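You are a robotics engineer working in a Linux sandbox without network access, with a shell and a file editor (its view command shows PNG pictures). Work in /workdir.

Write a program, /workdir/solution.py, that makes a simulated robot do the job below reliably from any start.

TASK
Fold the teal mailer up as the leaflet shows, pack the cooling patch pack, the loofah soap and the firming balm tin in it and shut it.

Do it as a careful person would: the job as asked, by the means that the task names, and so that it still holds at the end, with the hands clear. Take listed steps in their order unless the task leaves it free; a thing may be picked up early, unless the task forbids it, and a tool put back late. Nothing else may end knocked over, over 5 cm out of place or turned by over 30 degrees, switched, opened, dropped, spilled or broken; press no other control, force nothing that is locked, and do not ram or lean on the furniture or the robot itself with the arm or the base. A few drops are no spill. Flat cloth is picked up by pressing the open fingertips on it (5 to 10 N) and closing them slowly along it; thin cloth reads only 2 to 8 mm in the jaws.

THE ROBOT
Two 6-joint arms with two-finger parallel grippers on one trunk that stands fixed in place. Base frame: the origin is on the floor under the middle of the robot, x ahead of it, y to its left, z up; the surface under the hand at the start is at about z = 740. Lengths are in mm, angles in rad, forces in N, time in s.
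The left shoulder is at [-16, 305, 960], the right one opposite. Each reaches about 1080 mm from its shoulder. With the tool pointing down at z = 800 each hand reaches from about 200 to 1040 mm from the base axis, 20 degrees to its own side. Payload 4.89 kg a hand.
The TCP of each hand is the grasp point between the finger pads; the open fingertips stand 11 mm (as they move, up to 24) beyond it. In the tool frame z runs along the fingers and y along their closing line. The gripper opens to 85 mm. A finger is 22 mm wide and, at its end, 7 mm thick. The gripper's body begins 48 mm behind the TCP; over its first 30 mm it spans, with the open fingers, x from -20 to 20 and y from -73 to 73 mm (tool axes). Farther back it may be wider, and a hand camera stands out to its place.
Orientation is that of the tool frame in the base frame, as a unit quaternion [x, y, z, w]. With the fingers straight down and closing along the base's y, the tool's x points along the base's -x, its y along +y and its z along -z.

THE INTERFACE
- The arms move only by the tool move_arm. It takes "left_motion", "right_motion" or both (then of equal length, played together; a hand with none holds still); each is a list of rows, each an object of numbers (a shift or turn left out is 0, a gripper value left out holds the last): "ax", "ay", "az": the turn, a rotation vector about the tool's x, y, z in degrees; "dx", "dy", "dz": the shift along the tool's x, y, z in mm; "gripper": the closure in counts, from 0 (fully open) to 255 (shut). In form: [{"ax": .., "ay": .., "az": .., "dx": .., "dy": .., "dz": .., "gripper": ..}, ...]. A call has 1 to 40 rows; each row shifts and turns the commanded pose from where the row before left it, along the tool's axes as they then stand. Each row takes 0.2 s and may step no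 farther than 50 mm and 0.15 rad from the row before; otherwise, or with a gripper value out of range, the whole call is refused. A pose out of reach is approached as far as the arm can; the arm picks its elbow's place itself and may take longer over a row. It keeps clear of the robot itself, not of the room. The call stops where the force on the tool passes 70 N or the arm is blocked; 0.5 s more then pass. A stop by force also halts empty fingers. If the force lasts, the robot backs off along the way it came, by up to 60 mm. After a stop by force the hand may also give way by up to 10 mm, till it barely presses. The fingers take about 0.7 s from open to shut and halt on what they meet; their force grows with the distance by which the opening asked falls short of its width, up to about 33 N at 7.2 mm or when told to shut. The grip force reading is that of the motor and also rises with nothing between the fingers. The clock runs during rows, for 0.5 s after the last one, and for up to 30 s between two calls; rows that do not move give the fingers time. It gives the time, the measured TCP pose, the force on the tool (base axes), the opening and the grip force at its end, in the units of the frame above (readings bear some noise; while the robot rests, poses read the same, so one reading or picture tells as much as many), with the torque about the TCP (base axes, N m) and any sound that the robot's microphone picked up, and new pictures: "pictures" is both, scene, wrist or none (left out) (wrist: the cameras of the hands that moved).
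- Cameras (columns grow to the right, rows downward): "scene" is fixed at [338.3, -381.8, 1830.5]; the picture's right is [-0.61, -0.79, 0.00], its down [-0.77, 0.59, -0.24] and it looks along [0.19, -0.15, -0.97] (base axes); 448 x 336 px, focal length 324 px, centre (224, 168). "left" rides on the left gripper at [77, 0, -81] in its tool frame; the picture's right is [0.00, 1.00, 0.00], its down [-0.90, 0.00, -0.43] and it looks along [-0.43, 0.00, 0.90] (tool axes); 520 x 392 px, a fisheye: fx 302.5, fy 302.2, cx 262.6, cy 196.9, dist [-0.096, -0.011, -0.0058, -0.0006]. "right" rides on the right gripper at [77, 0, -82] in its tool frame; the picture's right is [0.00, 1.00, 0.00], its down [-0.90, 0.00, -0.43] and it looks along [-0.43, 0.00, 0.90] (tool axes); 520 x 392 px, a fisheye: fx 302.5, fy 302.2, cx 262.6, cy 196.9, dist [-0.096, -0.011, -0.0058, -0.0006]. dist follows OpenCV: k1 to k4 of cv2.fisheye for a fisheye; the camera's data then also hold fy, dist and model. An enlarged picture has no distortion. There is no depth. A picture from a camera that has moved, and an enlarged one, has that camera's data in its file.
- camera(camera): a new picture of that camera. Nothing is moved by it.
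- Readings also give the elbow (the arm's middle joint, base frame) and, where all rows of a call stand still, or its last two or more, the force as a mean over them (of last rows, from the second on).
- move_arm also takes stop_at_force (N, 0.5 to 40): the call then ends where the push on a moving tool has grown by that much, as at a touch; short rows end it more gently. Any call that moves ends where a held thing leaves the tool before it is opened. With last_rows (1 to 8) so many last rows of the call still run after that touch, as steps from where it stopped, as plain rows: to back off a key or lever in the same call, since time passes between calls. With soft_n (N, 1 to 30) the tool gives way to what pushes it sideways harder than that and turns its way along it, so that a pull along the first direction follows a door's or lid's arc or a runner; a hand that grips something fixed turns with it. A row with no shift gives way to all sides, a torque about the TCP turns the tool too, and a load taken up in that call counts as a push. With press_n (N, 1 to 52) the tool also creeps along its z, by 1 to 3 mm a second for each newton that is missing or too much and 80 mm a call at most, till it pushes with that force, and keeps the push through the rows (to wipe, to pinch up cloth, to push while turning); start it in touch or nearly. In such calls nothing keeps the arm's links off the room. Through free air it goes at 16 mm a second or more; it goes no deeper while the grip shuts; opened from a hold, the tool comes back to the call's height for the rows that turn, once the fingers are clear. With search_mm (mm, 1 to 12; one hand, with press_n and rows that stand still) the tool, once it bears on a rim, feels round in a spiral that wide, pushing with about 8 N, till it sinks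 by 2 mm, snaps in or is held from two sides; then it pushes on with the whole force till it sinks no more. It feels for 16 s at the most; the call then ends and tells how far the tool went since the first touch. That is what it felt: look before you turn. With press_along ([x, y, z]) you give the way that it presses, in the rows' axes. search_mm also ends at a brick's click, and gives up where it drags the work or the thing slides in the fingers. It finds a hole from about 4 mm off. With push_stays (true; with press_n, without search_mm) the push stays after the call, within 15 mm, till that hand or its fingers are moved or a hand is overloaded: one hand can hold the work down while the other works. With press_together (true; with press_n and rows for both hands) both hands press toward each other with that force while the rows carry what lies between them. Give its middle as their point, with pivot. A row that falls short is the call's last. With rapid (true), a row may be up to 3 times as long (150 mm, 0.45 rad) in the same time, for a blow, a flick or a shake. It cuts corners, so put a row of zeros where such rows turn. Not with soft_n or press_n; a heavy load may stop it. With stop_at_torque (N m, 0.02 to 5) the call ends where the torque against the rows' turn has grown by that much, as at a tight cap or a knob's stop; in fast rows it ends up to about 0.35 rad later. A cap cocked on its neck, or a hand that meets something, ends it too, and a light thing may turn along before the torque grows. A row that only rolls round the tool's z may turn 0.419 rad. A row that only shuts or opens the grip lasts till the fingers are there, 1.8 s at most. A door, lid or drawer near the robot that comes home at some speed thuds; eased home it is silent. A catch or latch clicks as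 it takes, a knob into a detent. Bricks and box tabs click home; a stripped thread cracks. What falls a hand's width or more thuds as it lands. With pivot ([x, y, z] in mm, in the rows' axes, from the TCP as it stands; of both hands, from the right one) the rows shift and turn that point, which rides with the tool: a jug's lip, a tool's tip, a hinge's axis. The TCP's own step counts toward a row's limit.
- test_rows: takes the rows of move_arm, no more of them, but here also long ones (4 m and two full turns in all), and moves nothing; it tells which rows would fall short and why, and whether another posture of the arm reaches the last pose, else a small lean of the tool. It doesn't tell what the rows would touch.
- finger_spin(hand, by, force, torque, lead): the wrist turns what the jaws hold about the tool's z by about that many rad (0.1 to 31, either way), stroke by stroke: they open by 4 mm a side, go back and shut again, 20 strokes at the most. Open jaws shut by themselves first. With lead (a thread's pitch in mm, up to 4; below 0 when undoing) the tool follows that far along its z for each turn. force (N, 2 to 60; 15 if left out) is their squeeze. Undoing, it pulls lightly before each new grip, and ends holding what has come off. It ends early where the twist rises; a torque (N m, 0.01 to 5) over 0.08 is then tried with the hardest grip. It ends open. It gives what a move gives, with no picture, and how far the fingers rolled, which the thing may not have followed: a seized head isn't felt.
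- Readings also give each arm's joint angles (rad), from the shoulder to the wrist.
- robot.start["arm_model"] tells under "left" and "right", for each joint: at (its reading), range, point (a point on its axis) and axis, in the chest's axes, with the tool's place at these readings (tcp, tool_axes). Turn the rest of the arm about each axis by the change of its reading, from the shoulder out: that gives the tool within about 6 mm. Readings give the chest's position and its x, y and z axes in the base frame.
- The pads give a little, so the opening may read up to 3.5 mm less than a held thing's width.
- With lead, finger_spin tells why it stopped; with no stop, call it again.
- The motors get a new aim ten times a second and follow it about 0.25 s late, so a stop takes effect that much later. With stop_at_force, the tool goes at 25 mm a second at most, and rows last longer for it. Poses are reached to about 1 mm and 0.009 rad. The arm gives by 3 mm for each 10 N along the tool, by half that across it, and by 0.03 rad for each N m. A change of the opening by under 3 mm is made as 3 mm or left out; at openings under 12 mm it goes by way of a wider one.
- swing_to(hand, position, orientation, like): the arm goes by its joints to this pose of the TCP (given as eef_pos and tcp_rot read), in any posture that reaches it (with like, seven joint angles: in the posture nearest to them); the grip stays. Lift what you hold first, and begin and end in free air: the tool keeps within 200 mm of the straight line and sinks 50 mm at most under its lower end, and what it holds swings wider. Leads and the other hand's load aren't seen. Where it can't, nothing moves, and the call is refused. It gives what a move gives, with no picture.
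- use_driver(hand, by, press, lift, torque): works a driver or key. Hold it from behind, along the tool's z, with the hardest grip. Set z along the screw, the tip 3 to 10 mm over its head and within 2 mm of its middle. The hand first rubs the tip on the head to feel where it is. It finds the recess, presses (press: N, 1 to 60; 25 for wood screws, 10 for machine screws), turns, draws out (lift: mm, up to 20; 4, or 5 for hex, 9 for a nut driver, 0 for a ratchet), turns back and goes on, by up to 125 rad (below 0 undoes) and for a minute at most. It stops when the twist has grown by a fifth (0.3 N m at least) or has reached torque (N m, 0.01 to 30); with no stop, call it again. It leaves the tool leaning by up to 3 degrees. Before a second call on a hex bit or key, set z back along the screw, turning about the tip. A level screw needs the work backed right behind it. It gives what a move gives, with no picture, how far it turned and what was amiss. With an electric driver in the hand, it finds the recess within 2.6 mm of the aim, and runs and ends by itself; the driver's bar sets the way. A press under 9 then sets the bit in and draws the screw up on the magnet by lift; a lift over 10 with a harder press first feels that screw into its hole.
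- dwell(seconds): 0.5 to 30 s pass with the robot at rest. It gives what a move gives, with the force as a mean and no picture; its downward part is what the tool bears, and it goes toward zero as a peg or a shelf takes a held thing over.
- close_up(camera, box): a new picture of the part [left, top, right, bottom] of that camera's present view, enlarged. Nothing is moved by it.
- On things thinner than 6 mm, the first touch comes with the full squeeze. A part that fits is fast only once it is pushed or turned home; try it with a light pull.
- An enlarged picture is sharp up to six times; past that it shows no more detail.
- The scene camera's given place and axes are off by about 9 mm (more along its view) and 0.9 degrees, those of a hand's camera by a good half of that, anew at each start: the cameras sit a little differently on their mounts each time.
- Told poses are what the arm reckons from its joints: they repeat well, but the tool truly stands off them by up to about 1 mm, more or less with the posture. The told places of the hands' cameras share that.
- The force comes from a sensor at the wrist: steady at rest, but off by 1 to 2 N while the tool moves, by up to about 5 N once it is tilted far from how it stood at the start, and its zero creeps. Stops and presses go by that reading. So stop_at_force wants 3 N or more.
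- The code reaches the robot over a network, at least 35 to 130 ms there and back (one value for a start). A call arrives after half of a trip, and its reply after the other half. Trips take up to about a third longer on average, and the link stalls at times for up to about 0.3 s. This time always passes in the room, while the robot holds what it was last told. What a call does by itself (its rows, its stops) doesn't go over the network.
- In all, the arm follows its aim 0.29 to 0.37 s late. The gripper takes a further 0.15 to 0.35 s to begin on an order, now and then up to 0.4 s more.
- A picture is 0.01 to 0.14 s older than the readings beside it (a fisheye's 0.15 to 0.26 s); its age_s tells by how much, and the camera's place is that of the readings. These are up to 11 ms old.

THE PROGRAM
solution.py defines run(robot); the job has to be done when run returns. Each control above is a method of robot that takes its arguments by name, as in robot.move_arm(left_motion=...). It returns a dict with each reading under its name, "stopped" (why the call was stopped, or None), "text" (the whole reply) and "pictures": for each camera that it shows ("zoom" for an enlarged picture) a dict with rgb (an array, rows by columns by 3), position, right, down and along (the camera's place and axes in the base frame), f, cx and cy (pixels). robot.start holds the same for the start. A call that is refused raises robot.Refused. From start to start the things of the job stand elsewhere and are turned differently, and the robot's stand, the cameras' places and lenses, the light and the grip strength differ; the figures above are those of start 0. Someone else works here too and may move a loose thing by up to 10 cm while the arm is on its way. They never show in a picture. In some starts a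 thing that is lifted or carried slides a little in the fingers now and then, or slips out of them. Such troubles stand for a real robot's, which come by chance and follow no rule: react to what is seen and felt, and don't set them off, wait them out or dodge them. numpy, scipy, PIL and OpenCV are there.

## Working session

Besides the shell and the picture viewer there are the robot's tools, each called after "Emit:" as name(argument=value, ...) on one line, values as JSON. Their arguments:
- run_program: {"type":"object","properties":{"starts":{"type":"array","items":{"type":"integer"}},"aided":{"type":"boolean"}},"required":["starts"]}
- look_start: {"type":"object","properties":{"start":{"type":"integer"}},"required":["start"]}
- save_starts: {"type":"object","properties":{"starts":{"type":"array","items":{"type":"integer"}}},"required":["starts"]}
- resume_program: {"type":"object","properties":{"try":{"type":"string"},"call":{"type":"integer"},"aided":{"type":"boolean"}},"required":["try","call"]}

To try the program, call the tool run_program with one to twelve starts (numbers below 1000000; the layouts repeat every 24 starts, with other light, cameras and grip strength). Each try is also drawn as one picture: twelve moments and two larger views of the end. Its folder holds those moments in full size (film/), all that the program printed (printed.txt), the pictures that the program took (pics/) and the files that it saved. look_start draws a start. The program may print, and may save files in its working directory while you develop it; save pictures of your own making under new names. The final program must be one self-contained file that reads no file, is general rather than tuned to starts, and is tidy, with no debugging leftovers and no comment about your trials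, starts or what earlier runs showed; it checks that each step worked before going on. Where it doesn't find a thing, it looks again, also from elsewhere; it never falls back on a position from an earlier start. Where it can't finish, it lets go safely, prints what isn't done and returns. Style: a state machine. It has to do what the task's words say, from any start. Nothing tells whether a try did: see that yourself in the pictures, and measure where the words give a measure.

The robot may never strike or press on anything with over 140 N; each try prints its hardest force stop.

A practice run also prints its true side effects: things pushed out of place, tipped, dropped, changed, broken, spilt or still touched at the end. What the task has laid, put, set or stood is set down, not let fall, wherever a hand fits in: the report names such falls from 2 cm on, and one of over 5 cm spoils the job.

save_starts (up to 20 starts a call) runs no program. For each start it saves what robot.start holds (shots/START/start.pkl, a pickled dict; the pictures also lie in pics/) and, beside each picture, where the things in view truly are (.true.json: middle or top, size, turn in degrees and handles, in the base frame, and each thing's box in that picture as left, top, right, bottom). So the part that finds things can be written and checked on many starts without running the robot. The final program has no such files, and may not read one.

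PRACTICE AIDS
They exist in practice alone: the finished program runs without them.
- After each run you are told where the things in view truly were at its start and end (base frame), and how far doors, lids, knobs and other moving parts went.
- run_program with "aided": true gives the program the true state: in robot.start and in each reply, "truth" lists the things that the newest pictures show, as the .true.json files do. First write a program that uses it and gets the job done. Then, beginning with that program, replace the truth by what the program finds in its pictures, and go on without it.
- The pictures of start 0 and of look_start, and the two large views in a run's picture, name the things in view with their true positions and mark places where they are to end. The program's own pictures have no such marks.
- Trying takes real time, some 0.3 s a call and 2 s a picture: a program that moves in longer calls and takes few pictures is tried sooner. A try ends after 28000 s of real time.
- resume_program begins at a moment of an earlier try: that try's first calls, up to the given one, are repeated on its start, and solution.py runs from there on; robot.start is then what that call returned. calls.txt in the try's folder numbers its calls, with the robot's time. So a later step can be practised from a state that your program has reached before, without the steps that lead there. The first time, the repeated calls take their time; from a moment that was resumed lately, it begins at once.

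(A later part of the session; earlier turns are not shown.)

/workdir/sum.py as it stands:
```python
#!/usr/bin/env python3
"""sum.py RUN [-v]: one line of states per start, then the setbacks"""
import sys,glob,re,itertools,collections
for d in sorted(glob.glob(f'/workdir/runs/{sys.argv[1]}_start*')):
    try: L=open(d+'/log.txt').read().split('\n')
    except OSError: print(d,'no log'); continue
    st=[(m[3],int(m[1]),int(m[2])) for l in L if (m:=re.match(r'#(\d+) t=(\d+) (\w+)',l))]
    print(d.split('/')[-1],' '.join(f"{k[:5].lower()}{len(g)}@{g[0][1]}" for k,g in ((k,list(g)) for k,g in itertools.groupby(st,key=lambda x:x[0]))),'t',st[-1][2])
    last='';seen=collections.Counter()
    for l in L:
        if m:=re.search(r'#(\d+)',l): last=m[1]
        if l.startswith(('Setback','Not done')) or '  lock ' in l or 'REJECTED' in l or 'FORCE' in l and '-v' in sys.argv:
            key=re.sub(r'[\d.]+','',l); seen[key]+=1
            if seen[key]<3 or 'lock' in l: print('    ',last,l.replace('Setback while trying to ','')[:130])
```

Emit:
run_program(starts=[120,125,126,127,128,130,116], aided=true)

```text
start 120: the program ran to its end; ended at 882 s after 382 calls; force stops 0; side effects: none; picture: runs/065_start120/film.png
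truly, at the start (base frame, mm): teal mailer middle [440.0, -509.0, 741.0], turned -79.0 degrees; cooling patch pack middle [679.0, -121.0, 749.0], turned 96.0 degrees; teal mailer inside top [444.0, -508.0, 743.0], turned -79.0 degrees; loofah soap middle [416.0, -99.0, 750.0], turned 50.0 degrees; firming balm tin middle [506.0, -909.0, 749.0], turned 130.0 degrees; teal mailer back wall middle [526.0, -493.0, 741.0], turned to -0.0 degrees (shut 90.0, open 0.0); teal mailer right outer wall middle [463.0, -631.0, 741.0], turned to -0.0 degrees (shut 90.0, open 0.0); teal mailer right back ear middle [546.0, -606.0, 741.0], turned to 0.0 degrees (shut 90.0, open 0.0); teal mailer right wall top middle [469.0, -664.0, 741.0], turned to 0.0 degrees (shut 90.0, open 0.0); teal mailer front wall middle [355.0, -525.0, 741.0], turned to 0.0 degrees (shut 90.0, open 0.0); teal mailer right front ear middle [377.0, -637.0, 741.0], turned to -0.0 degrees (shut 90.0, open 0.0); teal mailer right inner wall middle [476.0, -697.0, 741.0], turned to 0.0 degrees (shut 90.0, open 0.0); teal mailer lid middle [610.0, -477.0, 741.0], turned to -0.0 degrees (shut 90.0, open 0.0); teal mailer right lid wing middle [630.0, -580.0, 741.0], turned to 0.0 degrees (shut 90.0, open 0.0); teal mailer left back ear middle [504.0, -380.0, 741.0], turned to 0.0 degrees (shut 90.0, open 0.0); teal mailer left outer wall middle [418.0, -387.0, 741.0], turned to -0.0 degrees (shut 90.0, open 0.0)
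truly, at the end (base frame, mm): teal mailer left wall top middle [536.0, 35.0, 802.0], turned to 94.2 degrees (shut 90.0, open 0.0); teal mailer right wall top middle [528.0, -145.0, 803.0], turned to 90.1 degrees (shut 90.0, open 0.0); teal mailer left lid wing middle [536.0, 26.0, 778.0], turned to 90.6 degrees (shut 90.0, open 0.0); teal mailer right lid wing middle [529.0, -138.0, 778.0], turned to 89.0 degrees (shut 90.0, open 0.0); teal mailer left outer wall middle [536.0, 38.0, 772.0], turned to 89.6 degrees (shut 90.0, open 0.0); teal mailer right outer wall middle [528.0, -149.0, 772.0], turned to 89.5 degrees (shut 90.0, open 0.0); teal mailer left inner wall middle [535.0, 31.0, 772.0], turned to 85.1 degrees (shut 90.0, open 0.0); teal mailer right inner wall middle [528.0, -142.0, 773.0], turned to 89.2 degrees (shut 90.0, open 0.0); teal mailer lid middle [532.0, -55.0, 800.0], turned to 91.2 degrees (shut 90.0, open 0.0); teal mailer front wall middle [475.0, -53.0, 772.0], turned to 89.2 degrees (shut 90.0, open 0.0); teal mailer tuck flap middle [478.0, -53.0, 771.0], turned to 88.4 degrees (shut 90.0, open 0.0); teal mailer back wall middle [588.0, -58.0, 772.0], turned to 91.1 degrees (shut 90.0, open 0.0); wiring chart middle [866.0, -170.0, 873.0], turned 90.0 degrees
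truly, parts that move: teal mailer back wall turns from 90 (shut) to 0 (open) degrees: -0 at the start, -0.4 to 146.1 on the way, 91.1 at the end; teal mailer right outer wall turns from 90 (shut) to 0 (open) degrees: -0 at the start, -0 to 90.4 on the way, 89.5 at the end; teal mailer right back ear turns from 90 (shut) to 0 (open) degrees: 0 at the start, -22.9 to 137.4 on the way, 89.5 at the end; teal mailer right wall top turns from 90 (shut) to 0 (open) degrees: 0 at the start, -0.5 to 91.4 on the way, 90.1 at the end; teal mailer front wall turns from 90 (shut) to 0 (open) degrees: 0 at the start, -3.1 to 142.4 on the way, 89.2 at the end; teal mailer right front ear turns from 90 (shut) to 0 (open) degrees: -0 at the start, -16.7 to 138.4 on the way, 89.5 at the end; teal mailer right inner wall turns from 90 (shut) to 0 (open) degrees: 0 at the start, 0 to 110.7 on the way, 89.2 at the end; teal mailer lid turns from 90 (shut) to 0 (open) degrees: -0 at the start, -9.7 to 91.2 on the way, 91.2 at the end
The mailer is folded, packed and shut.

start 125: the program ran to its end; ended at 807 s after 348 calls; force stops 0; side effects: none; picture: runs/065_start125/film.png
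truly, at the start (base frame, mm): teal mailer middle [716.0, -102.0, 741.0], turned -31.0 degrees; cooling patch pack middle [667.0, 309.0, 749.0], turned 125.0 degrees; teal mailer inside top [718.0, -99.0, 743.0], turned -31.0 degrees; loofah soap middle [408.0, 146.0, 750.0], turned -165.0 degrees; firming balm tin middle [907.0, -301.0, 749.0], turned -60.0 degrees; teal mailer front wall middle [671.0, -176.0, 741.0], turned to 0.0 degrees (shut 90.0, open 0.0); wiring chart middle [768.0, 457.0, 873.0], turned 135.0 degrees; teal mailer left front ear middle [574.0, -116.0, 741.0], turned to -0.0 degrees (shut 90.0, open 0.0); teal mailer right front ear middle [770.0, -235.0, 741.0], turned to -0.0 degrees (shut 90.0, open 0.0); teal mailer left outer wall middle [610.0, -38.0, 741.0], turned to -0.0 degrees (shut 90.0, open 0.0); teal mailer left lid wing middle [716.0, 100.0, 741.0], turned to 0.0 degrees (shut 90.0, open 0.0); teal mailer left wall top middle [581.0, -21.0, 741.0], turned to 0.0 degrees (shut 90.0, open 0.0); teal mailer left inner wall middle [552.0, -4.0, 741.0], turned to 0.0 degrees (shut 90.0, open 0.0); teal mailer right outer wall middle [822.0, -166.0, 741.0], turned to -0.0 degrees (shut 90.0, open 0.0); teal mailer tuck flap middle [847.0, 116.0, 741.0], turned to -0.0 degrees (shut 90.0, open 0.0); teal mailer right wall top middle [851.0, -184.0, 741.0], turned to 0.0 degrees (shut 90.0, open 0.0)
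truly, at the end (base frame, mm): teal mailer right wall top middle [696.0, -82.0, 803.0], turned to 83.4 degrees (shut 90.0, open 0.0); teal mailer left wall top middle [635.0, 88.0, 802.0], turned to 93.8 degrees (shut 90.0, open 0.0); teal mailer left lid wing middle [638.0, 81.0, 778.0], turned to 89.0 degrees (shut 90.0, open 0.0); teal mailer right lid wing middle [693.0, -74.0, 778.0], turned to 90.1 degrees (shut 90.0, open 0.0); teal mailer right inner wall middle [694.0, -78.0, 773.0], turned to 95.9 degrees (shut 90.0, open 0.0); teal mailer right outer wall middle [697.0, -85.0, 772.0], turned to 89.6 degrees (shut 90.0, open 0.0); teal mailer left outer wall middle [634.0, 91.0, 772.0], turned to 89.6 degrees (shut 90.0, open 0.0); teal mailer left inner wall middle [637.0, 85.0, 772.0], turned to 85.6 degrees (shut 90.0, open 0.0); teal mailer lid middle [666.0, 3.0, 801.0], turned to 90.6 degrees (shut 90.0, open 0.0); teal mailer tuck flap middle [615.0, -15.0, 772.0], turned to 89.0 degrees (shut 90.0, open 0.0); teal mailer front wall middle [612.0, -16.0, 772.0], turned to 89.2 degrees (shut 90.0, open 0.0); teal mailer back wall middle [718.0, 22.0, 772.0], turned to 91.2 degrees (shut 90.0, open 0.0); wiring chart middle [768.0, 457.0, 873.0], turned 135.0 degrees
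truly, parts that move: teal mailer front wall turns from 90 (shut) to 0 (open) degrees: 0 at the start, -3.2 to 137.4 on the way, 89.2 at the end; teal mailer left front ear turns from 90 (shut) to 0 (open) degrees: -0 at the start, -5.3 to 138.2 on the way, 89.5 at the end; teal mailer right front ear turns from 90 (shut) to 0 (open) degrees: -0 at the start, -5.3 to 140.6 on the way, 89.5 at the end; teal mailer left outer wall turns from 90 (shut) to 0 (open) degrees: -0 at the start, -0 to 90.4 on the way, 89.6 at the end; teal mailer left lid wing turns from 90 (shut) to 0 (open) degrees: 0 at the start, -1.5 to 154.3 on the way, 89 at the end; teal mailer left wall top turns from 90 (shut) to 0 (open) degrees: 0 at the start, 0 to 99.1 on the way, 93.8 at the end; teal mailer left inner wall turns from 90 (shut) to 0 (open) degrees: 0 at the start, 0 to 100 on the way, 85.6 at the end; teal mailer right outer wall turns from 90 (shut) to 0 (open) degrees: -0 at the start, -0 to 90.4 on the way, 89.6 at the end
The mailer is folded, packed and shut.

start 126: the program ran to its end; ended at 788 s after 342 calls; force stops 0; side effects: none; picture: runs/065_start126/film.png
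truly, at the start (base frame, mm): teal mailer middle [433.0, -486.0, 741.0], turned -82.0 degrees; cooling patch pack middle [690.0, -102.0, 749.0], turned -7.0 degrees; teal mailer inside top [437.0, -485.0, 743.0], turned -82.0 degrees; loofah soap middle [647.0, -301.0, 750.0], turned -37.0 degrees; firming balm tin middle [466.0, -779.0, 749.0], turned -27.0 degrees; teal mailer right outer wall middle [449.0, -609.0, 741.0], turned to -0.0 degrees (shut 90.0, open 0.0); teal mailer right wall top middle [454.0, -642.0, 741.0], turned to 0.0 degrees (shut 90.0, open 0.0); teal mailer right back ear middle [533.0, -588.0, 741.0], turned to 0.0 degrees (shut 90.0, open 0.0); teal mailer right inner wall middle [458.0, -675.0, 741.0], turned to 0.0 degrees (shut 90.0, open 0.0); teal mailer right front ear middle [363.0, -611.0, 741.0], turned to -0.0 degrees (shut 90.0, open 0.0); teal mailer back wall middle [519.0, -474.0, 741.0], turned to -0.0 degrees (shut 90.0, open 0.0); teal mailer right lid wing middle [618.0, -566.0, 741.0], turned to 0.0 degrees (shut 90.0, open 0.0); teal mailer front wall middle [347.0, -498.0, 741.0], turned to 0.0 degrees (shut 90.0, open 0.0); teal mailer lid middle [604.0, -463.0, 741.0], turned to -0.0 degrees (shut 90.0, open 0.0); teal mailer left back ear middle [502.0, -361.0, 741.0], turned to 0.0 degrees (shut 90.0, open 0.0); teal mailer left outer wall middle [416.0, -363.0, 741.0], turned to -0.0 degrees (shut 90.0, open 0.0)
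truly, at the end (base frame, mm): teal mailer left wall top middle [538.0, 16.0, 802.0], turned to 93.5 degrees (shut 90.0, open 0.0); teal mailer right wall top middle [530.0, -165.0, 803.0], turned to 86.4 degrees (shut 90.0, open 0.0); teal mailer left lid wing middle [538.0, 7.0, 778.0], turned to 91.0 degrees (shut 90.0, open 0.0); teal mailer right lid wing middle [531.0, -157.0, 778.0], turned to 89.0 degrees (shut 90.0, open 0.0); teal mailer left outer wall middle [538.0, 19.0, 772.0], turned to 89.6 degrees (shut 90.0, open 0.0); teal mailer left inner wall middle [538.0, 12.0, 772.0], turned to 85.9 degrees (shut 90.0, open 0.0); teal mailer right outer wall middle [530.0, -168.0, 772.0], turned to 89.6 degrees (shut 90.0, open 0.0); teal mailer right inner wall middle [531.0, -161.0, 773.0], turned to 93.0 degrees (shut 90.0, open 0.0); teal mailer lid middle [535.0, -75.0, 801.0], turned to 90.6 degrees (shut 90.0, open 0.0); teal mailer tuck flap middle [480.0, -72.0, 772.0], turned to 89.0 degrees (shut 90.0, open 0.0); teal mailer front wall middle [477.0, -72.0, 772.0], turned to 89.3 degrees (shut 90.0, open 0.0); teal mailer back wall middle [590.0, -77.0, 772.0], turned to 91.1 degrees (shut 90.0, open 0.0); wiring chart middle [866.0, -170.0, 873.0], turned 90.0 degrees
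truly, parts that move: teal mailer right outer wall turns from 90 (shut) to 0 (open) degrees: -0 at the start, -0 to 90.4 on the way, 89.6 at the end; teal mailer right wall top turns from 90 (shut) to 0 (open) degrees: 0 at the start, -0.5 to 87.6 on the way, 86.4 at the end; teal mailer right back ear turns from 90 (shut) to 0 (open) degrees: 0 at the start, -12.3 to 138.1 on the way, 89.5 at the end; teal mailer right inner wall turns from 90 (shut) to 0 (open) degrees: 0 at the start, 0 to 114.3 on the way, 93 at the end; teal mailer right front ear turns from 90 (shut) to 0 (open) degrees: -0 at the start, -13.9 to 138.1 on the way, 89.5 at the end; teal mailer back wall turns from 90 (shut) to 0 (open) degrees: -0 at the start, -0.4 to 142 on the way, 91.1 at the end; teal mailer right lid wing turns from 90 (shut) to 0 (open) degrees: 0 at the start, -1.7 to 157 on the way, 89 at the end; teal mailer front wall turns from 90 (shut) to 0 (open) degrees: 0 at the start, -3.4 to 141.6 on the way, 89.3 at the end
The mailer is folded, packed and shut.

start 127: the program ran to its end; ended at 817 s after 360 calls; force stops 0; side effects: none; picture: runs/065_start127/film.png
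truly, at the start (base frame, mm): teal mailer middle [750.0, -44.0, 741.0], turned -28.0 degrees; cooling patch pack middle [482.0, 116.0, 749.0], turned 15.0 degrees; teal mailer inside top [752.0, -40.0, 743.0], turned -28.0 degrees; loofah soap middle [565.0, 183.0, 750.0], turned -149.0 degrees; firming balm tin middle [881.0, -237.0, 749.0], turned -90.0 degrees; teal mailer left inner wall middle [581.0, 45.0, 741.0], turned to 0.0 degrees (shut 90.0, open 0.0); teal mailer left wall top middle [610.0, 30.0, 741.0], turned to 0.0 degrees (shut 90.0, open 0.0); teal mailer left back ear middle [688.0, 86.0, 741.0], turned to 0.0 degrees (shut 90.0, open 0.0); teal mailer left lid wing middle [738.0, 158.0, 741.0], turned to 0.0 degrees (shut 90.0, open 0.0); teal mailer left outer wall middle [640.0, 14.0, 741.0], turned to -0.0 degrees (shut 90.0, open 0.0); teal mailer left front ear middle [609.0, -66.0, 741.0], turned to -0.0 degrees (shut 90.0, open 0.0); wiring chart middle [768.0, 457.0, 873.0], turned 135.0 degrees; teal mailer front wall middle [710.0, -121.0, 741.0], turned to 0.0 degrees (shut 90.0, open 0.0); teal mailer back wall middle [791.0, 34.0, 741.0], turned to -0.0 degrees (shut 90.0, open 0.0); teal mailer lid middle [830.0, 109.0, 741.0], turned to -0.0 degrees (shut 90.0, open 0.0); teal mailer tuck flap middle [868.0, 181.0, 741.0], turned to -0.0 degrees (shut 90.0, open 0.0)
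truly, at the end (base frame, mm): teal mailer left wall top middle [639.0, 89.0, 802.0], turned to 93.1 degrees (shut 90.0, open 0.0); teal mailer right wall top middle [695.0, -83.0, 803.0], turned to 84.3 degrees (shut 90.0, open 0.0); teal mailer left lid wing middle [642.0, 81.0, 778.0], turned to 90.6 degrees (shut 90.0, open 0.0); teal mailer right lid wing middle [693.0, -75.0, 778.0], turned to 89.1 degrees (shut 90.0, open 0.0); teal mailer left outer wall middle [638.0, 92.0, 772.0], turned to 89.6 degrees (shut 90.0, open 0.0); teal mailer right outer wall middle [696.0, -86.0, 772.0], turned to 89.6 degrees (shut 90.0, open 0.0); teal mailer right inner wall middle [694.0, -79.0, 773.0], turned to 95.0 degrees (shut 90.0, open 0.0); teal mailer left inner wall middle [640.0, 85.0, 772.0], turned to 86.2 degrees (shut 90.0, open 0.0); teal mailer lid middle [667.0, 3.0, 800.0], turned to 91.2 degrees (shut 90.0, open 0.0); teal mailer front wall middle [613.0, -15.0, 772.0], turned to 89.2 degrees (shut 90.0, open 0.0); teal mailer tuck flap middle [616.0, -14.0, 771.0], turned to 88.4 degrees (shut 90.0, open 0.0); teal mailer back wall middle [720.0, 20.0, 772.0], turned to 91.2 degrees (shut 90.0, open 0.0); wiring chart middle [768.0, 457.0, 873.0], turned 135.0 degrees
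truly, parts that move: teal mailer left inner wall turns from 90 (shut) to 0 (open) degrees: 0 at the start, 0 to 107.5 on the way, 86.2 at the end; teal mailer left wall top turns from 90 (shut) to 0 (open) degrees: 0 at the start, 0 to 98.9 on the way, 93.1 at the end; teal mailer left back ear turns from 90 (shut) to 0 (open) degrees: 0 at the start, -12.2 to 137 on the way, 89.5 at the end; teal mailer left lid wing turns from 90 (shut) to 0 (open) degrees: 0 at the start, -1.4 to 157.4 on the way, 90.6 at the end; teal mailer left outer wall turns from 90 (shut) to 0 (open) degrees: -0 at the start, -0 to 90.4 on the way, 89.6 at the end; teal mailer left front ear turns from 90 (shut) to 0 (open) degrees: -0 at the start, -9 to 138.2 on the way, 89.5 at the end; teal mailer front wall turns from 90 (shut) to 0 (open) degrees: 0 at the start, -3.3 to 139.2 on the way, 89.2 at the end; teal mailer back wall turns from 90 (shut) to 0 (open) degrees: -0 at the start, -0.4 to 142 on the way, 91.2 at the end
The mailer is folded, packed and shut.

start 128: the program ran to its end; ended at 854 s after 377 calls; force stops 0; side effects: none; picture: runs/065_start128/film.png
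truly, at the start (base frame, mm): teal mailer middle [699.0, -79.0, 741.0], turned -70.0 degrees; cooling patch pack middle [443.0, 31.0, 749.0], turned 168.0 degrees; teal mailer inside top [702.0, -78.0, 743.0], turned -70.0 degrees; loofah soap middle [526.0, 103.0, 750.0], turned -8.0 degrees; firming balm tin middle [1029.0, -105.0, 749.0], turned 91.0 degrees; teal mailer left inner wall middle [635.0, 101.0, 741.0], turned to 0.0 degrees (shut 90.0, open 0.0); teal mailer left wall top middle [646.0, 70.0, 741.0], turned to 0.0 degrees (shut 90.0, open 0.0); teal mailer left outer wall middle [657.0, 38.0, 741.0], turned to -0.0 degrees (shut 90.0, open 0.0); teal mailer left back ear middle [741.0, 58.0, 741.0], turned to 0.0 degrees (shut 90.0, open 0.0); wiring chart middle [768.0, 386.0, 873.0], turned 135.0 degrees; teal mailer left front ear middle [579.0, 0.0, 741.0], turned to -0.0 degrees (shut 90.0, open 0.0); teal mailer left lid wing middle [827.0, 77.0, 741.0], turned to 0.0 degrees (shut 90.0, open 0.0); teal mailer right inner wall middle [763.0, -259.0, 741.0], turned to 0.0 degrees (shut 90.0, open 0.0); teal mailer right front ear middle [656.0, -216.0, 741.0], turned to -0.0 degrees (shut 90.0, open 0.0); teal mailer back wall middle [781.0, -50.0, 741.0], turned to -0.0 degrees (shut 90.0, open 0.0); teal mailer right wall top middle [751.0, -228.0, 741.0], turned to 0.0 degrees (shut 90.0, open 0.0)
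truly, at the end (base frame, mm): teal mailer left wall top middle [629.0, 21.0, 802.0], turned to 93.4 degrees (shut 90.0, open 0.0); teal mailer right wall top middle [689.0, -149.0, 802.0], turned to 90.7 degrees (shut 90.0, open 0.0); teal mailer left lid wing middle [632.0, 14.0, 778.0], turned to 90.0 degrees (shut 90.0, open 0.0); teal mailer right lid wing middle [687.0, -141.0, 778.0], turned to 89.0 degrees (shut 90.0, open 0.0); teal mailer left outer wall middle [628.0, 24.0, 772.0], turned to 89.6 degrees (shut 90.0, open 0.0); teal mailer left inner wall middle [630.0, 17.0, 772.0], turned to 85.9 degrees (shut 90.0, open 0.0); teal mailer right outer wall middle [690.0, -152.0, 772.0], turned to 89.6 degrees (shut 90.0, open 0.0); teal mailer right inner wall middle [688.0, -145.0, 772.0], turned to 88.6 degrees (shut 90.0, open 0.0); teal mailer lid middle [659.0, -64.0, 800.0], turned to 91.2 degrees (shut 90.0, open 0.0); teal mailer front wall middle [605.0, -83.0, 772.0], turned to 89.2 degrees (shut 90.0, open 0.0); teal mailer tuck flap middle [608.0, -82.0, 771.0], turned to 88.4 degrees (shut 90.0, open 0.0); teal mailer back wall middle [712.0, -45.0, 772.0], turned to 91.2 degrees (shut 90.0, open 0.0); wiring chart middle [768.0, 386.0, 873.0], turned 135.0 degrees
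truly, parts that move: teal mailer left inner wall turns from 90 (shut) to 0 (open) degrees: 0 at the start, 0 to 99.6 on the way, 85.9 at the end; teal mailer left wall top turns from 90 (shut) to 0 (open) degrees: 0 at the start, 0 to 98.7 on the way, 93.4 at the end; teal mailer left outer wall turns from 90 (shut) to 0 (open) degrees: -0 at the start, -0 to 90.4 on the way, 89.6 at the end; teal mailer left back ear turns from 90 (shut) to 0 (open) degrees: 0 at the start, -18.4 to 135.4 on the way, 89.5 at the end; teal mailer left front ear turns from 90 (shut) to 0 (open) degrees: -0 at the start, -11.5 to 139.5 on the way, 89.5 at the end; teal mailer left lid wing turns from 90 (shut) to 0 (open) degrees: 0 at the start, -1.4 to 155.5 on the way, 90 at the end; teal mailer right inner wall turns from 90 (shut) to 0 (open) degrees: 0 at the start, 0 to 113.3 on the way, 88.6 at the end; teal mailer right front ear turns from 90 (shut) to 0 (open) degrees: -0 at the start, -11.5 to 138.9 on the way, 89.5 at the end
The mailer is folded, packed and shut.

start 130: the program ran to its end; ended at 733 s after 349 calls; force stops 0; side effects: none; picture: runs/065_start130/film.png
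truly, at the start (base frame, mm): teal mailer middle [748.0, -1.0, 741.0], turned -46.0 degrees; cooling patch pack middle [499.0, 368.0, 749.0], turned 53.0 degrees; teal mailer inside top [750.0, 2.0, 743.0], turned -46.0 degrees; loofah soap middle [519.0, 220.0, 750.0], turned -122.0 degrees; firming balm tin middle [1021.0, -157.0, 749.0], turned -144.0 degrees; teal mailer left inner wall middle [615.0, 137.0, 741.0], turned to 0.0 degrees (shut 90.0, open 0.0); teal mailer left wall top middle [638.0, 113.0, 741.0], turned to 0.0 degrees (shut 90.0, open 0.0); teal mailer left back ear middle [730.0, 141.0, 741.0], turned to 0.0 degrees (shut 90.0, open 0.0); teal mailer left outer wall middle [662.0, 88.0, 741.0], turned to -0.0 degrees (shut 90.0, open 0.0); teal mailer left lid wing middle [800.0, 194.0, 741.0], turned to 0.0 degrees (shut 90.0, open 0.0); teal mailer front wall middle [685.0, -61.0, 741.0], turned to 0.0 degrees (shut 90.0, open 0.0); teal mailer left front ear middle [606.0, 22.0, 741.0], turned to -0.0 degrees (shut 90.0, open 0.0); wiring chart middle [768.0, 528.0, 873.0], turned 135.0 degrees; teal mailer right front ear middle [766.0, -143.0, 741.0], turned to -0.0 degrees (shut 90.0, open 0.0); teal mailer back wall middle [810.0, 59.0, 741.0], turned to -0.0 degrees (shut 90.0, open 0.0); teal mailer lid middle [872.0, 119.0, 741.0], turned to -0.0 degrees (shut 90.0, open 0.0)
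truly, at the end (base frame, mm): teal mailer middle [680.0, 54.0, 741.0], turned -70.0 degrees; cooling patch pack middle [499.0, 368.0, 749.0], turned 53.0 degrees; teal mailer inside top [684.0, 56.0, 743.0], turned -70.0 degrees; loofah soap middle [624.0, 423.0, 750.0], turned -179.0 degrees; firming balm tin middle [475.0, 486.0, 750.0], turned -93.0 degrees; teal mailer left lid wing middle [700.0, 173.0, 858.0], turned to 0.4 degrees (shut 90.0, open 0.0); teal mailer left wall top middle [649.0, 139.0, 802.0], turned to 93.3 degrees (shut 90.0, open 0.0); teal mailer left outer wall middle [648.0, 142.0, 772.0], turned to 89.6 degrees (shut 90.0, open 0.0); teal mailer left inner wall middle [650.0, 135.0, 772.0], turned to 86.0 degrees (shut 90.0, open 0.0); teal mailer tuck flap middle [738.0, 75.0, 939.0], turned to 1.3 degrees (shut 90.0, open 0.0); teal mailer lid middle [736.0, 75.0, 857.0], turned to -1.3 degrees (shut 90.0, open 0.0); teal mailer front wall middle [627.0, 35.0, 772.0], turned to 89.3 degrees (shut 90.0, open 0.0); teal mailer back wall middle [734.0, 74.0, 772.0], turned to 89.2 degrees (shut 90.0, open 0.0); teal mailer right wall top middle [711.0, -31.0, 803.0], turned to 83.8 degrees (shut 90.0, open 0.0); teal mailer right lid wing middle [772.0, -23.0, 858.0], turned to -1.4 degrees (shut 90.0, open 0.0); teal mailer right inner wall middle [710.0, -27.0, 773.0], turned to 95.5 degrees (shut 90.0, open 0.0)
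truly, parts that move: teal mailer left inner wall turns from 90 (shut) to 0 (open) degrees: 0 at the start, 0 to 106.9 on the way, 86 at the end; teal mailer left wall top turns from 90 (shut) to 0 (open) degrees: 0 at the start, 0 to 98.7 on the way, 93.3 at the end; teal mailer left back ear turns from 90 (shut) to 0 (open) degrees: 0 at the start, -12.8 to 135.3 on the way, 89.5 at the end; teal mailer left outer wall turns from 90 (shut) to 0 (open) degrees: -0 at the start, -0.2 to 90.4 on the way, 89.6 at the end; teal mailer left lid wing turns from 90 (shut) to 0 (open) degrees: 0 at the start, 0 to 0.4 on the way, 0.4 at the end; teal mailer front wall turns from 90 (shut) to 0 (open) degrees: 0 at the start, -3.2 to 139.1 on the way, 89.3 at the end; teal mailer left front ear turns from 90 (shut) to 0 (open) degrees: -0 at the start, -8.8 to 140.6 on the way, 89.5 at the end; teal mailer right front ear turns from 90 (shut) to 0 (open) degrees: -0 at the start, -8.8 to 140.7 on the way, 89.5 at the end
Not done: pack the goods; fold the lid's wings in; bend the flap; shut the lid

start 116: the program ran to its end; ended at 822 s after 355 calls; force stops 0; side effects: none; picture: runs/065_start116/film.png
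truly, at the start (base frame, mm): teal mailer middle [708.0, 155.0, 741.0], turned -76.0 degrees; cooling patch pack middle [510.0, 482.0, 749.0], turned 136.0 degrees; teal mailer inside top [712.0, 156.0, 743.0], turned -76.0 degrees; loofah soap middle [578.0, 360.0, 750.0], turned -87.0 degrees; firming balm tin middle [884.0, -3.0, 749.0], turned -6.0 degrees; teal mailer right front ear middle [652.0, 23.0, 741.0], turned to -0.0 degrees (shut 90.0, open 0.0); wiring chart middle [803.0, 634.0, 873.0], turned 135.0 degrees; teal mailer right inner wall middle [753.0, -31.0, 741.0], turned to 0.0 degrees (shut 90.0, open 0.0); teal mailer right wall top middle [745.0, 1.0, 741.0], turned to 0.0 degrees (shut 90.0, open 0.0); teal mailer right outer wall middle [737.0, 34.0, 741.0], turned to -0.0 degrees (shut 90.0, open 0.0); teal mailer front wall middle [623.0, 134.0, 741.0], turned to 0.0 degrees (shut 90.0, open 0.0); teal mailer left inner wall middle [663.0, 340.0, 741.0], turned to 0.0 degrees (shut 90.0, open 0.0); teal mailer left wall top middle [670.0, 308.0, 741.0], turned to 0.0 degrees (shut 90.0, open 0.0); teal mailer left outer wall middle [678.0, 275.0, 741.0], turned to -0.0 degrees (shut 90.0, open 0.0); teal mailer right back ear middle [818.0, 63.0, 741.0], turned to 0.0 degrees (shut 90.0, open 0.0); teal mailer left front ear middle [597.0, 246.0, 741.0], turned to -0.0 degrees (shut 90.0, open 0.0)
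truly, at the end (base frame, mm): teal mailer right wall top middle [741.0, 67.0, 803.0], turned to 89.0 degrees (shut 90.0, open 0.0); teal mailer left wall top middle [709.0, 245.0, 802.0], turned to 93.6 degrees (shut 90.0, open 0.0); teal mailer right lid wing middle [740.0, 75.0, 778.0], turned to 89.7 degrees (shut 90.0, open 0.0); teal mailer left lid wing middle [711.0, 237.0, 778.0], turned to 90.4 degrees (shut 90.0, open 0.0); teal mailer right outer wall middle [742.0, 64.0, 772.0], turned to 89.5 degrees (shut 90.0, open 0.0); teal mailer right inner wall middle [740.0, 71.0, 773.0], turned to 90.4 degrees (shut 90.0, open 0.0); teal mailer left outer wall middle [709.0, 248.0, 772.0], turned to 89.6 degrees (shut 90.0, open 0.0); teal mailer left inner wall middle [710.0, 241.0, 772.0], turned to 85.8 degrees (shut 90.0, open 0.0); teal mailer lid middle [726.0, 156.0, 800.0], turned to 91.3 degrees (shut 90.0, open 0.0); teal mailer front wall middle [669.0, 146.0, 772.0], turned to 89.3 degrees (shut 90.0, open 0.0); teal mailer tuck flap middle [672.0, 147.0, 771.0], turned to 88.2 degrees (shut 90.0, open 0.0); teal mailer back wall middle [780.0, 166.0, 772.0], turned to 91.0 degrees (shut 90.0, open 0.0); wiring chart middle [803.0, 634.0, 873.0], turned 135.0 degrees
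truly, parts that move: teal mailer right front ear turns from 90 (shut) to 0 (open) degrees: -0 at the start, -12.5 to 139.9 on the way, 89.5 at the end; teal mailer right inner wall turns from 90 (shut) to 0 (open) degrees: 0 at the start, 0 to 120.3 on the way, 90.4 at the end; teal mailer right wall top turns from 90 (shut) to 0 (open) degrees: 0 at the start, -0.5 to 89.2 on the way, 89 at the end; teal mailer right outer wall turns from 90 (shut) to 0 (open) degrees: -0 at the start, -0 to 90.4 on the way, 89.5 at the end; teal mailer front wall turns from 90 (shut) to 0 (open) degrees: 0 at the start, -3.3 to 140.9 on the way, 89.3 at the end; teal mailer left inner wall turns from 90 (shut) to 0 (open) degrees: 0 at the start, 0 to 107.6 on the way, 85.8 at the end; teal mailer left wall top turns from 90 (shut) to 0 (open) degrees: 0 at the start, 0 to 99 on the way, 93.6 at the end; teal mailer left outer wall turns from 90 (shut) to 0 (open) degrees: -0 at the start, -0.8 to 90.4 on the way, 89.6 at the end
The mailer is folded, packed and shut.
```

```bash
cd /workdir && ./sum.py 065 && grep -h "CAUGHT\|seat" runs/065_start*/log.txt | cut -c1-260; sed -n '/PACK/,$p' runs/065_start130/log.txt | head -40 | cut -c1-220
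```

```text
065_start116 surve1@0 clear3@12 slide2@33 lift_2@51 front2@67 back_2@79 drag2@94 ears3@104 sides4@136 pack6@234 wings3@297 flap2@324 lid2@339 t 819
     20 clear the way for the blank: stopped in row 20 (left hand): the held thing left the tool; the commanded pose is now the measured o
     164   lock True 9 9 9 9
     171 roll both sides over till they lock: the side's walls aren't in the jaws
     211   lock True 9 9**
065_start120 surve1@0 clear5@12 slide9@44 lift_2@108 front2@124 back_2@136 drag2@151 ears3@161 sides3@193 pack6@262 wings3@324 flap2@351 lid2@366 t 880
     24 clear the way for the blank: the fingers met something on their way round the loofah soap
     31 clear the way for the blank: the loofah soap lies elsewhere now
     56 slide the blank to the table's edge: the fingertip caught on something
     215   lock True 9 9
     239   lock True 9 9**
065_start125 surve1@0 clear4@12 slide5@35 lift_2@73 front2@89 back_2@101 drag2@116 ears3@126 sides3@158 pack6@227 wings3@290 flap2@317 lid2@332 t 804
     15 clear the way for the blank: the fingers met something on their way round the cooling patch pack
     22 clear the way for the blank: the cooling patch pack lies elsewhere now
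     179   lock True 9 10
     201   lock True 19 10** 10**
065_start126 surve1@0 clear3@12 slide5@32 lift_2@68 front2@84 back_2@96 drag2@111 ears3@121 sides3@153 pack6@222 wings3@284 flap2@311 lid2@326 t 786
     44 slide the blank to the table's edge: the fingertip caught on something
     175   lock True 9 9
     199   lock True 9 10**
065_start127 surve1@0 clear4@12 slide5@44 lift_2@83 front2@99 back_2@111 drag2@126 ears3@136 sides3@168 pack6@236 wings3@302 flap2@329 lid2@344 t 814
     189   lock True 9 9
     213   lock True 9 9**
065_start128 surve1@0 clear4@12 slide5@43 lift_2@81 front2@97 back_2@109 drag2@124 ears3@134 sides3@166 pack8@237 wings3@319 flap2@346 lid2@361 t 852
     186   lock True 9 9**
     211   lock True 19 10** 10**
     243 pack the goods: the firming balm tin doesn't sit square in the jaws
     254 pack the goods: the firming balm tin lies elsewhere now
065_start130 surve1@0 clear5@12 slide5@46 lift_2@82 front2@98 back_2@110 drag2@125 ears3@135 sides3@167 pack22@236 t 722
     25 clear the way for the blank: the loofah soap doesn't sit square in the jaws
     33 clear the way for the blank: the loofah soap lies elsewhere now
     189   lock True 9 9
     213   lock True 10 10**
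     240 pack the goods: a pose is out of reach
     245 pack the goods: a pose is out of reach
     349 Not done: pack the goods; fold the lid's wings in; bend the flap; shut the lid
  #222 before seat l:[-116.3  -27.1  246.2] w84.8 g0 F[ 0.1 -0.8 -0.2] r:[117.5 -29.8 250.8] w84.8 g0 F[ 0.3 -0.7  0.7] box [ 0.4 -0.7  1. ] -0 LWT84 LIW96 RWT88 clicks 2
  #234 after seat l:[-229.4  -29.7  175.7] w0.0 g25 F[ 0.  -0.7 -0.2] r:[229.8 -29.9 175.6] w0.0 g27 F[-0.3 -0.5  0.5] box [-3.2 -3.   1. ] -1 LWT94 LIW86 RWT89 RIW90 clicks 2
   #56 CAUGHT stopped in row 2 (right hand): the force on the tool changed 2 (array([1. , 1.5, 1.9]), array([ 441.9, -243.4,  766.5]))
  #250 before seat l:[-116.2  -26.   246.3] w84.7 g0 F[-0.2 -0.2  0. ] r:[117.  -26.  250.9] w85.1 g0 F[2.4 0.9 0.3] box [-0.6  0.5  1. ] 1 LWT94 LIW86 RWT90 clicks 2
  #262 after seat l:[-229.5  -29.4  175.4] w0.0 g33 F[-0.1 -0.6  0.1] r:[230.1 -30.8 175.4] w0.0 g35 F[2.2 0.6 0.8] box [-23.5  -0.7   1. ] -1 LWT94 LIW85 RWT90 RIW89 clicks 2
  #215 before seat l:[-115.7  -26.7  246.5] w85.2 g0 F[-1.8  0.9 -0.6] r:[116.8 -28.4 246.3] w85.2 g0 F[ 0.2 -0.1 -0.4] box [0.8 0.1 1. ] 0 LWT94 RWT84 RIW96 clicks 2
  #227 after seat l:[-229.7  -30.2  175.9] w0.0 g19 F[-1.5  1.3 -0.4] r:[230.  -30.1 176. ] w0.0 g18 F[-0.5 -0.1 -0.3] box [-11.6  -1.6   2. ] 0 LWT95 LIW85 RWT84 RIW96 clicks 2
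   #44 CAUGHT stopped in row 2 (right hand): the force on the tool changed 2 (array([ 0.5, -0.5,  4.9]), array([ 450.5, -226.3,  766.9]))
  #210 before seat l:[-115.5  -26.3  246.6] w84.6 g0 F[-0.5 -0.  -2. ] r:[116.5 -25.4 249. ] w85.0 g0 F[-2.3 -0.9  0.8] box [-0.3 -0.   2. ] 0 LWT95 LIW85 RWT84 RIW95 clicks 2
  #222 after seat l:[-230.3  -29.3  175.1] w0.0 g30 F[-0.1  0.2 -1.6] r:[229.1 -29.7 175.6] w0.0 g30 F[-2.2 -0.7  1. ] box [-4.3 -0.1  1. ] 0 LWT94 LIW86 RWT86 RIW93 clicks 2
  #224 before seat l:[-116.9  -26.7  246.1] w85.2 g0 F[ 0.8 -1.2 -0.3] r:[116.3 -26.5 250.9] w84.8 g0 F[ 1.2 -2.3  0.4] box [-0.2 -0.8  1. ] -0 LWT88 LIW92 RWT84 clicks 2
  #236 after seat l:[-229.7  -29.7  176. ] w0.0 g26 F[-0.1  0.1  0.4] r:[231.1 -30.5 174.5] w0.0 g27 F[ 1.3 -2.2  0.8] box [-3.7 -1.6  1. ] -0 LWT93 LIW86 RWT84 RIW95 clicks 2
  #225 before seat l:[-118.2  -26.2  246.3] w85.2 g0 F[-0.3 -0.4  0. ] r:[116.2 -28.8 249.3] w85.2 g0 F[-0.8  0.1  0. ] box [-0.5  0.7  1. ] -0 LWT93 LIW86 RWT82 RIW98 clicks 2
  #237 after seat l:[-228.8  -29.9  176.3] w0.0 g19 F[-0.5 -0.3  0. ] r:[229.5 -30.6 176. ] w0.0 g16 F[-1.  -0.5  0.3] box [-4.1 -0.1  1. ] -1 LWT93 LIW86 RWT91 RIW89 clicks 2
  #224 before seat l:[-116.1  -26.5  246.4] w85.2 g0 F[-1.8 -0.5  1. ] r:[116.8 -28.7 249.5] w84.8 g0 F[-0.5  0.1  0.4] box [-0.4 -0.7  1. ] 0 LWT89 LIW90 RWT80 RIW99 clicks 2
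  #236 after seat l:[-229.6  -29.8  176.3] w0.0 g32 F[-2.4 -0.5  0.7] r:[230.  -30.2 175.5] w0.0 g31 F[-1.2 -0.7  0.2] box [-3.9 -1.5  1. ] -1 LWT93 LIW86 RWT84 RIW96 clicks 2
#236 t=557 PACK
  #239 see at [680.9  53.9] -69.9 n=69 0.88 err [0.3 0.8] 0.1
   #240 TXT right hand out of reach, approached as far as the arm can: row 6 (row 6: joint 3 at its end (1 is at the shoulder); short by 24.0 mm and 0.07 rad)
Setback while trying to pack the goods: a pose is out of reach
   #242 TXT right hand out of reach, approached as far as the arm can: row 1 (row 1: joint 3 at its end (1 is at the shoulder); short by 10.0 mm and 0.0 rad)
#242 t=567 PACK
  #244 see at [680.8  54.2] -69.9 n=69 0.88 err [0.1 0.8] 0.1
   #245 TXT right hand out of reach, approached as far as the arm can: row 6 (row 6: joint 3 at its end (1 is at the shoulder); short by 25.0 mm and 0.07 rad)
Setback while trying to pack the goods: a pose is out of reach
   #247 TXT right hand out of reach, approached as far as the arm can: row 1 (row 1: joint 3 at its end (1 is at the shoulder); short by 10.0 mm and 0.0 rad)
#247 t=575 PACK
  #249 see at [680.8  53.8] -69.9 n=70 0.91 err [0.4 0.7] 0.1
   #250 TXT right hand out of reach, approached as far as the arm can: row 6 (row 6: joint 3 at its end (1 is at the shoulder); short by 25.0 mm and 0.07 rad)
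Setback while trying to pack the goods: a pose is out of reach
   #252 TXT right hand out of reach, approached as far as the arm can: row 1 (row 1: joint 3 at its end (1 is at the shoulder); short by 10.0 mm and 0.0 rad)
#252 t=583 PACK
  #254 see at [680.8  53.8] -70.0 n=68 0.92 err [0.5 0.7] 0.0
   #255 TXT right hand out of reach, approached as far as the arm can: row 6 (row 6: joint 3 at its end (1 is at the shoulder); short by 25.0 mm and 0.07 rad)
Setback while trying to pack the goods: a pose is out of reach
   #257 TXT right hand out of reach, approached as far as the arm can: row 1 (row 1: joint 3 at its end (1 is at the shoulder); short by 10.0 mm and 0.0 rad)
#257 t=590 PACK
  #259 see at [680.6  53.6] -69.9 n=69 0.92 err [0.6 0.5] 0.1
   #260 TXT right hand out of reach, approached as far as the arm can: row 6 (row 6: joint 3 at its end (1 is at the shoulder); short by 25.0 mm and 0.07 rad)
Setback while trying to pack the goods: a pose is out of reach
   #262 TXT right hand out of reach, approached as far as the arm can: row 1 (row 1: joint 3 at its end (1 is at the shoulder); short by 10.0 mm and 0.0 rad)
#262 t=598 PACK
  #264 see at [681.1  53.9] -70.0 n=69 0.91 err [0.5 1. ] 0.0
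   #265 TXT right hand out of reach, approached as far as the arm can: row 6 (row 6: joint 3 at its end (1 is at the shoulder); short by 25.0 mm and 0.07 rad)
Setback while trying to pack the goods: a pose is out of reach
   #267 TXT right hand out of reach, approached as far as the arm can: row 1 (row 1: joint 3 at its end (1 is at the shoulder); short by 10.0 mm and 0.0 rad)
#267 t=606 PACK
  #269 see at [680.8  53.9] -70.1 n=60 0.83 err [0.3 0.7] -0.1
   #270 TXT right hand out of reach, approached as far as the arm can: row 6 (row 6: joint 3 at its end (1 is at the shoulder); short by 26.0 mm and 0.07 rad)
Setback while trying to pack the goods: a pose is out of reach
   #272 TXT right hand out of reach, approached as far as the arm can: row 1 (row 1: joint 3 at its end (1 is at the shoulder); short by 10.0 mm and 0.0 rad)
#272 t=613 PACK
  #274 see at [680.8  53.7] -70.0 n=67 0.91 err [0.5 0.7] -0.0
   #275 TXT right hand out of reach, approached as far as the arm can: row 6 (row 6: joint 3 at its end (1 is at the shoulder); short by 25.0 mm and 0.07 rad)
Setback while trying to pack the goods: a pose is out of reach
   #277 TXT right hand out of reach, approached as far as the arm can: row 1 (row 1: joint 3 at its end (1 is at the shoulder); short by 10.0 mm and 0.0 rad)
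```

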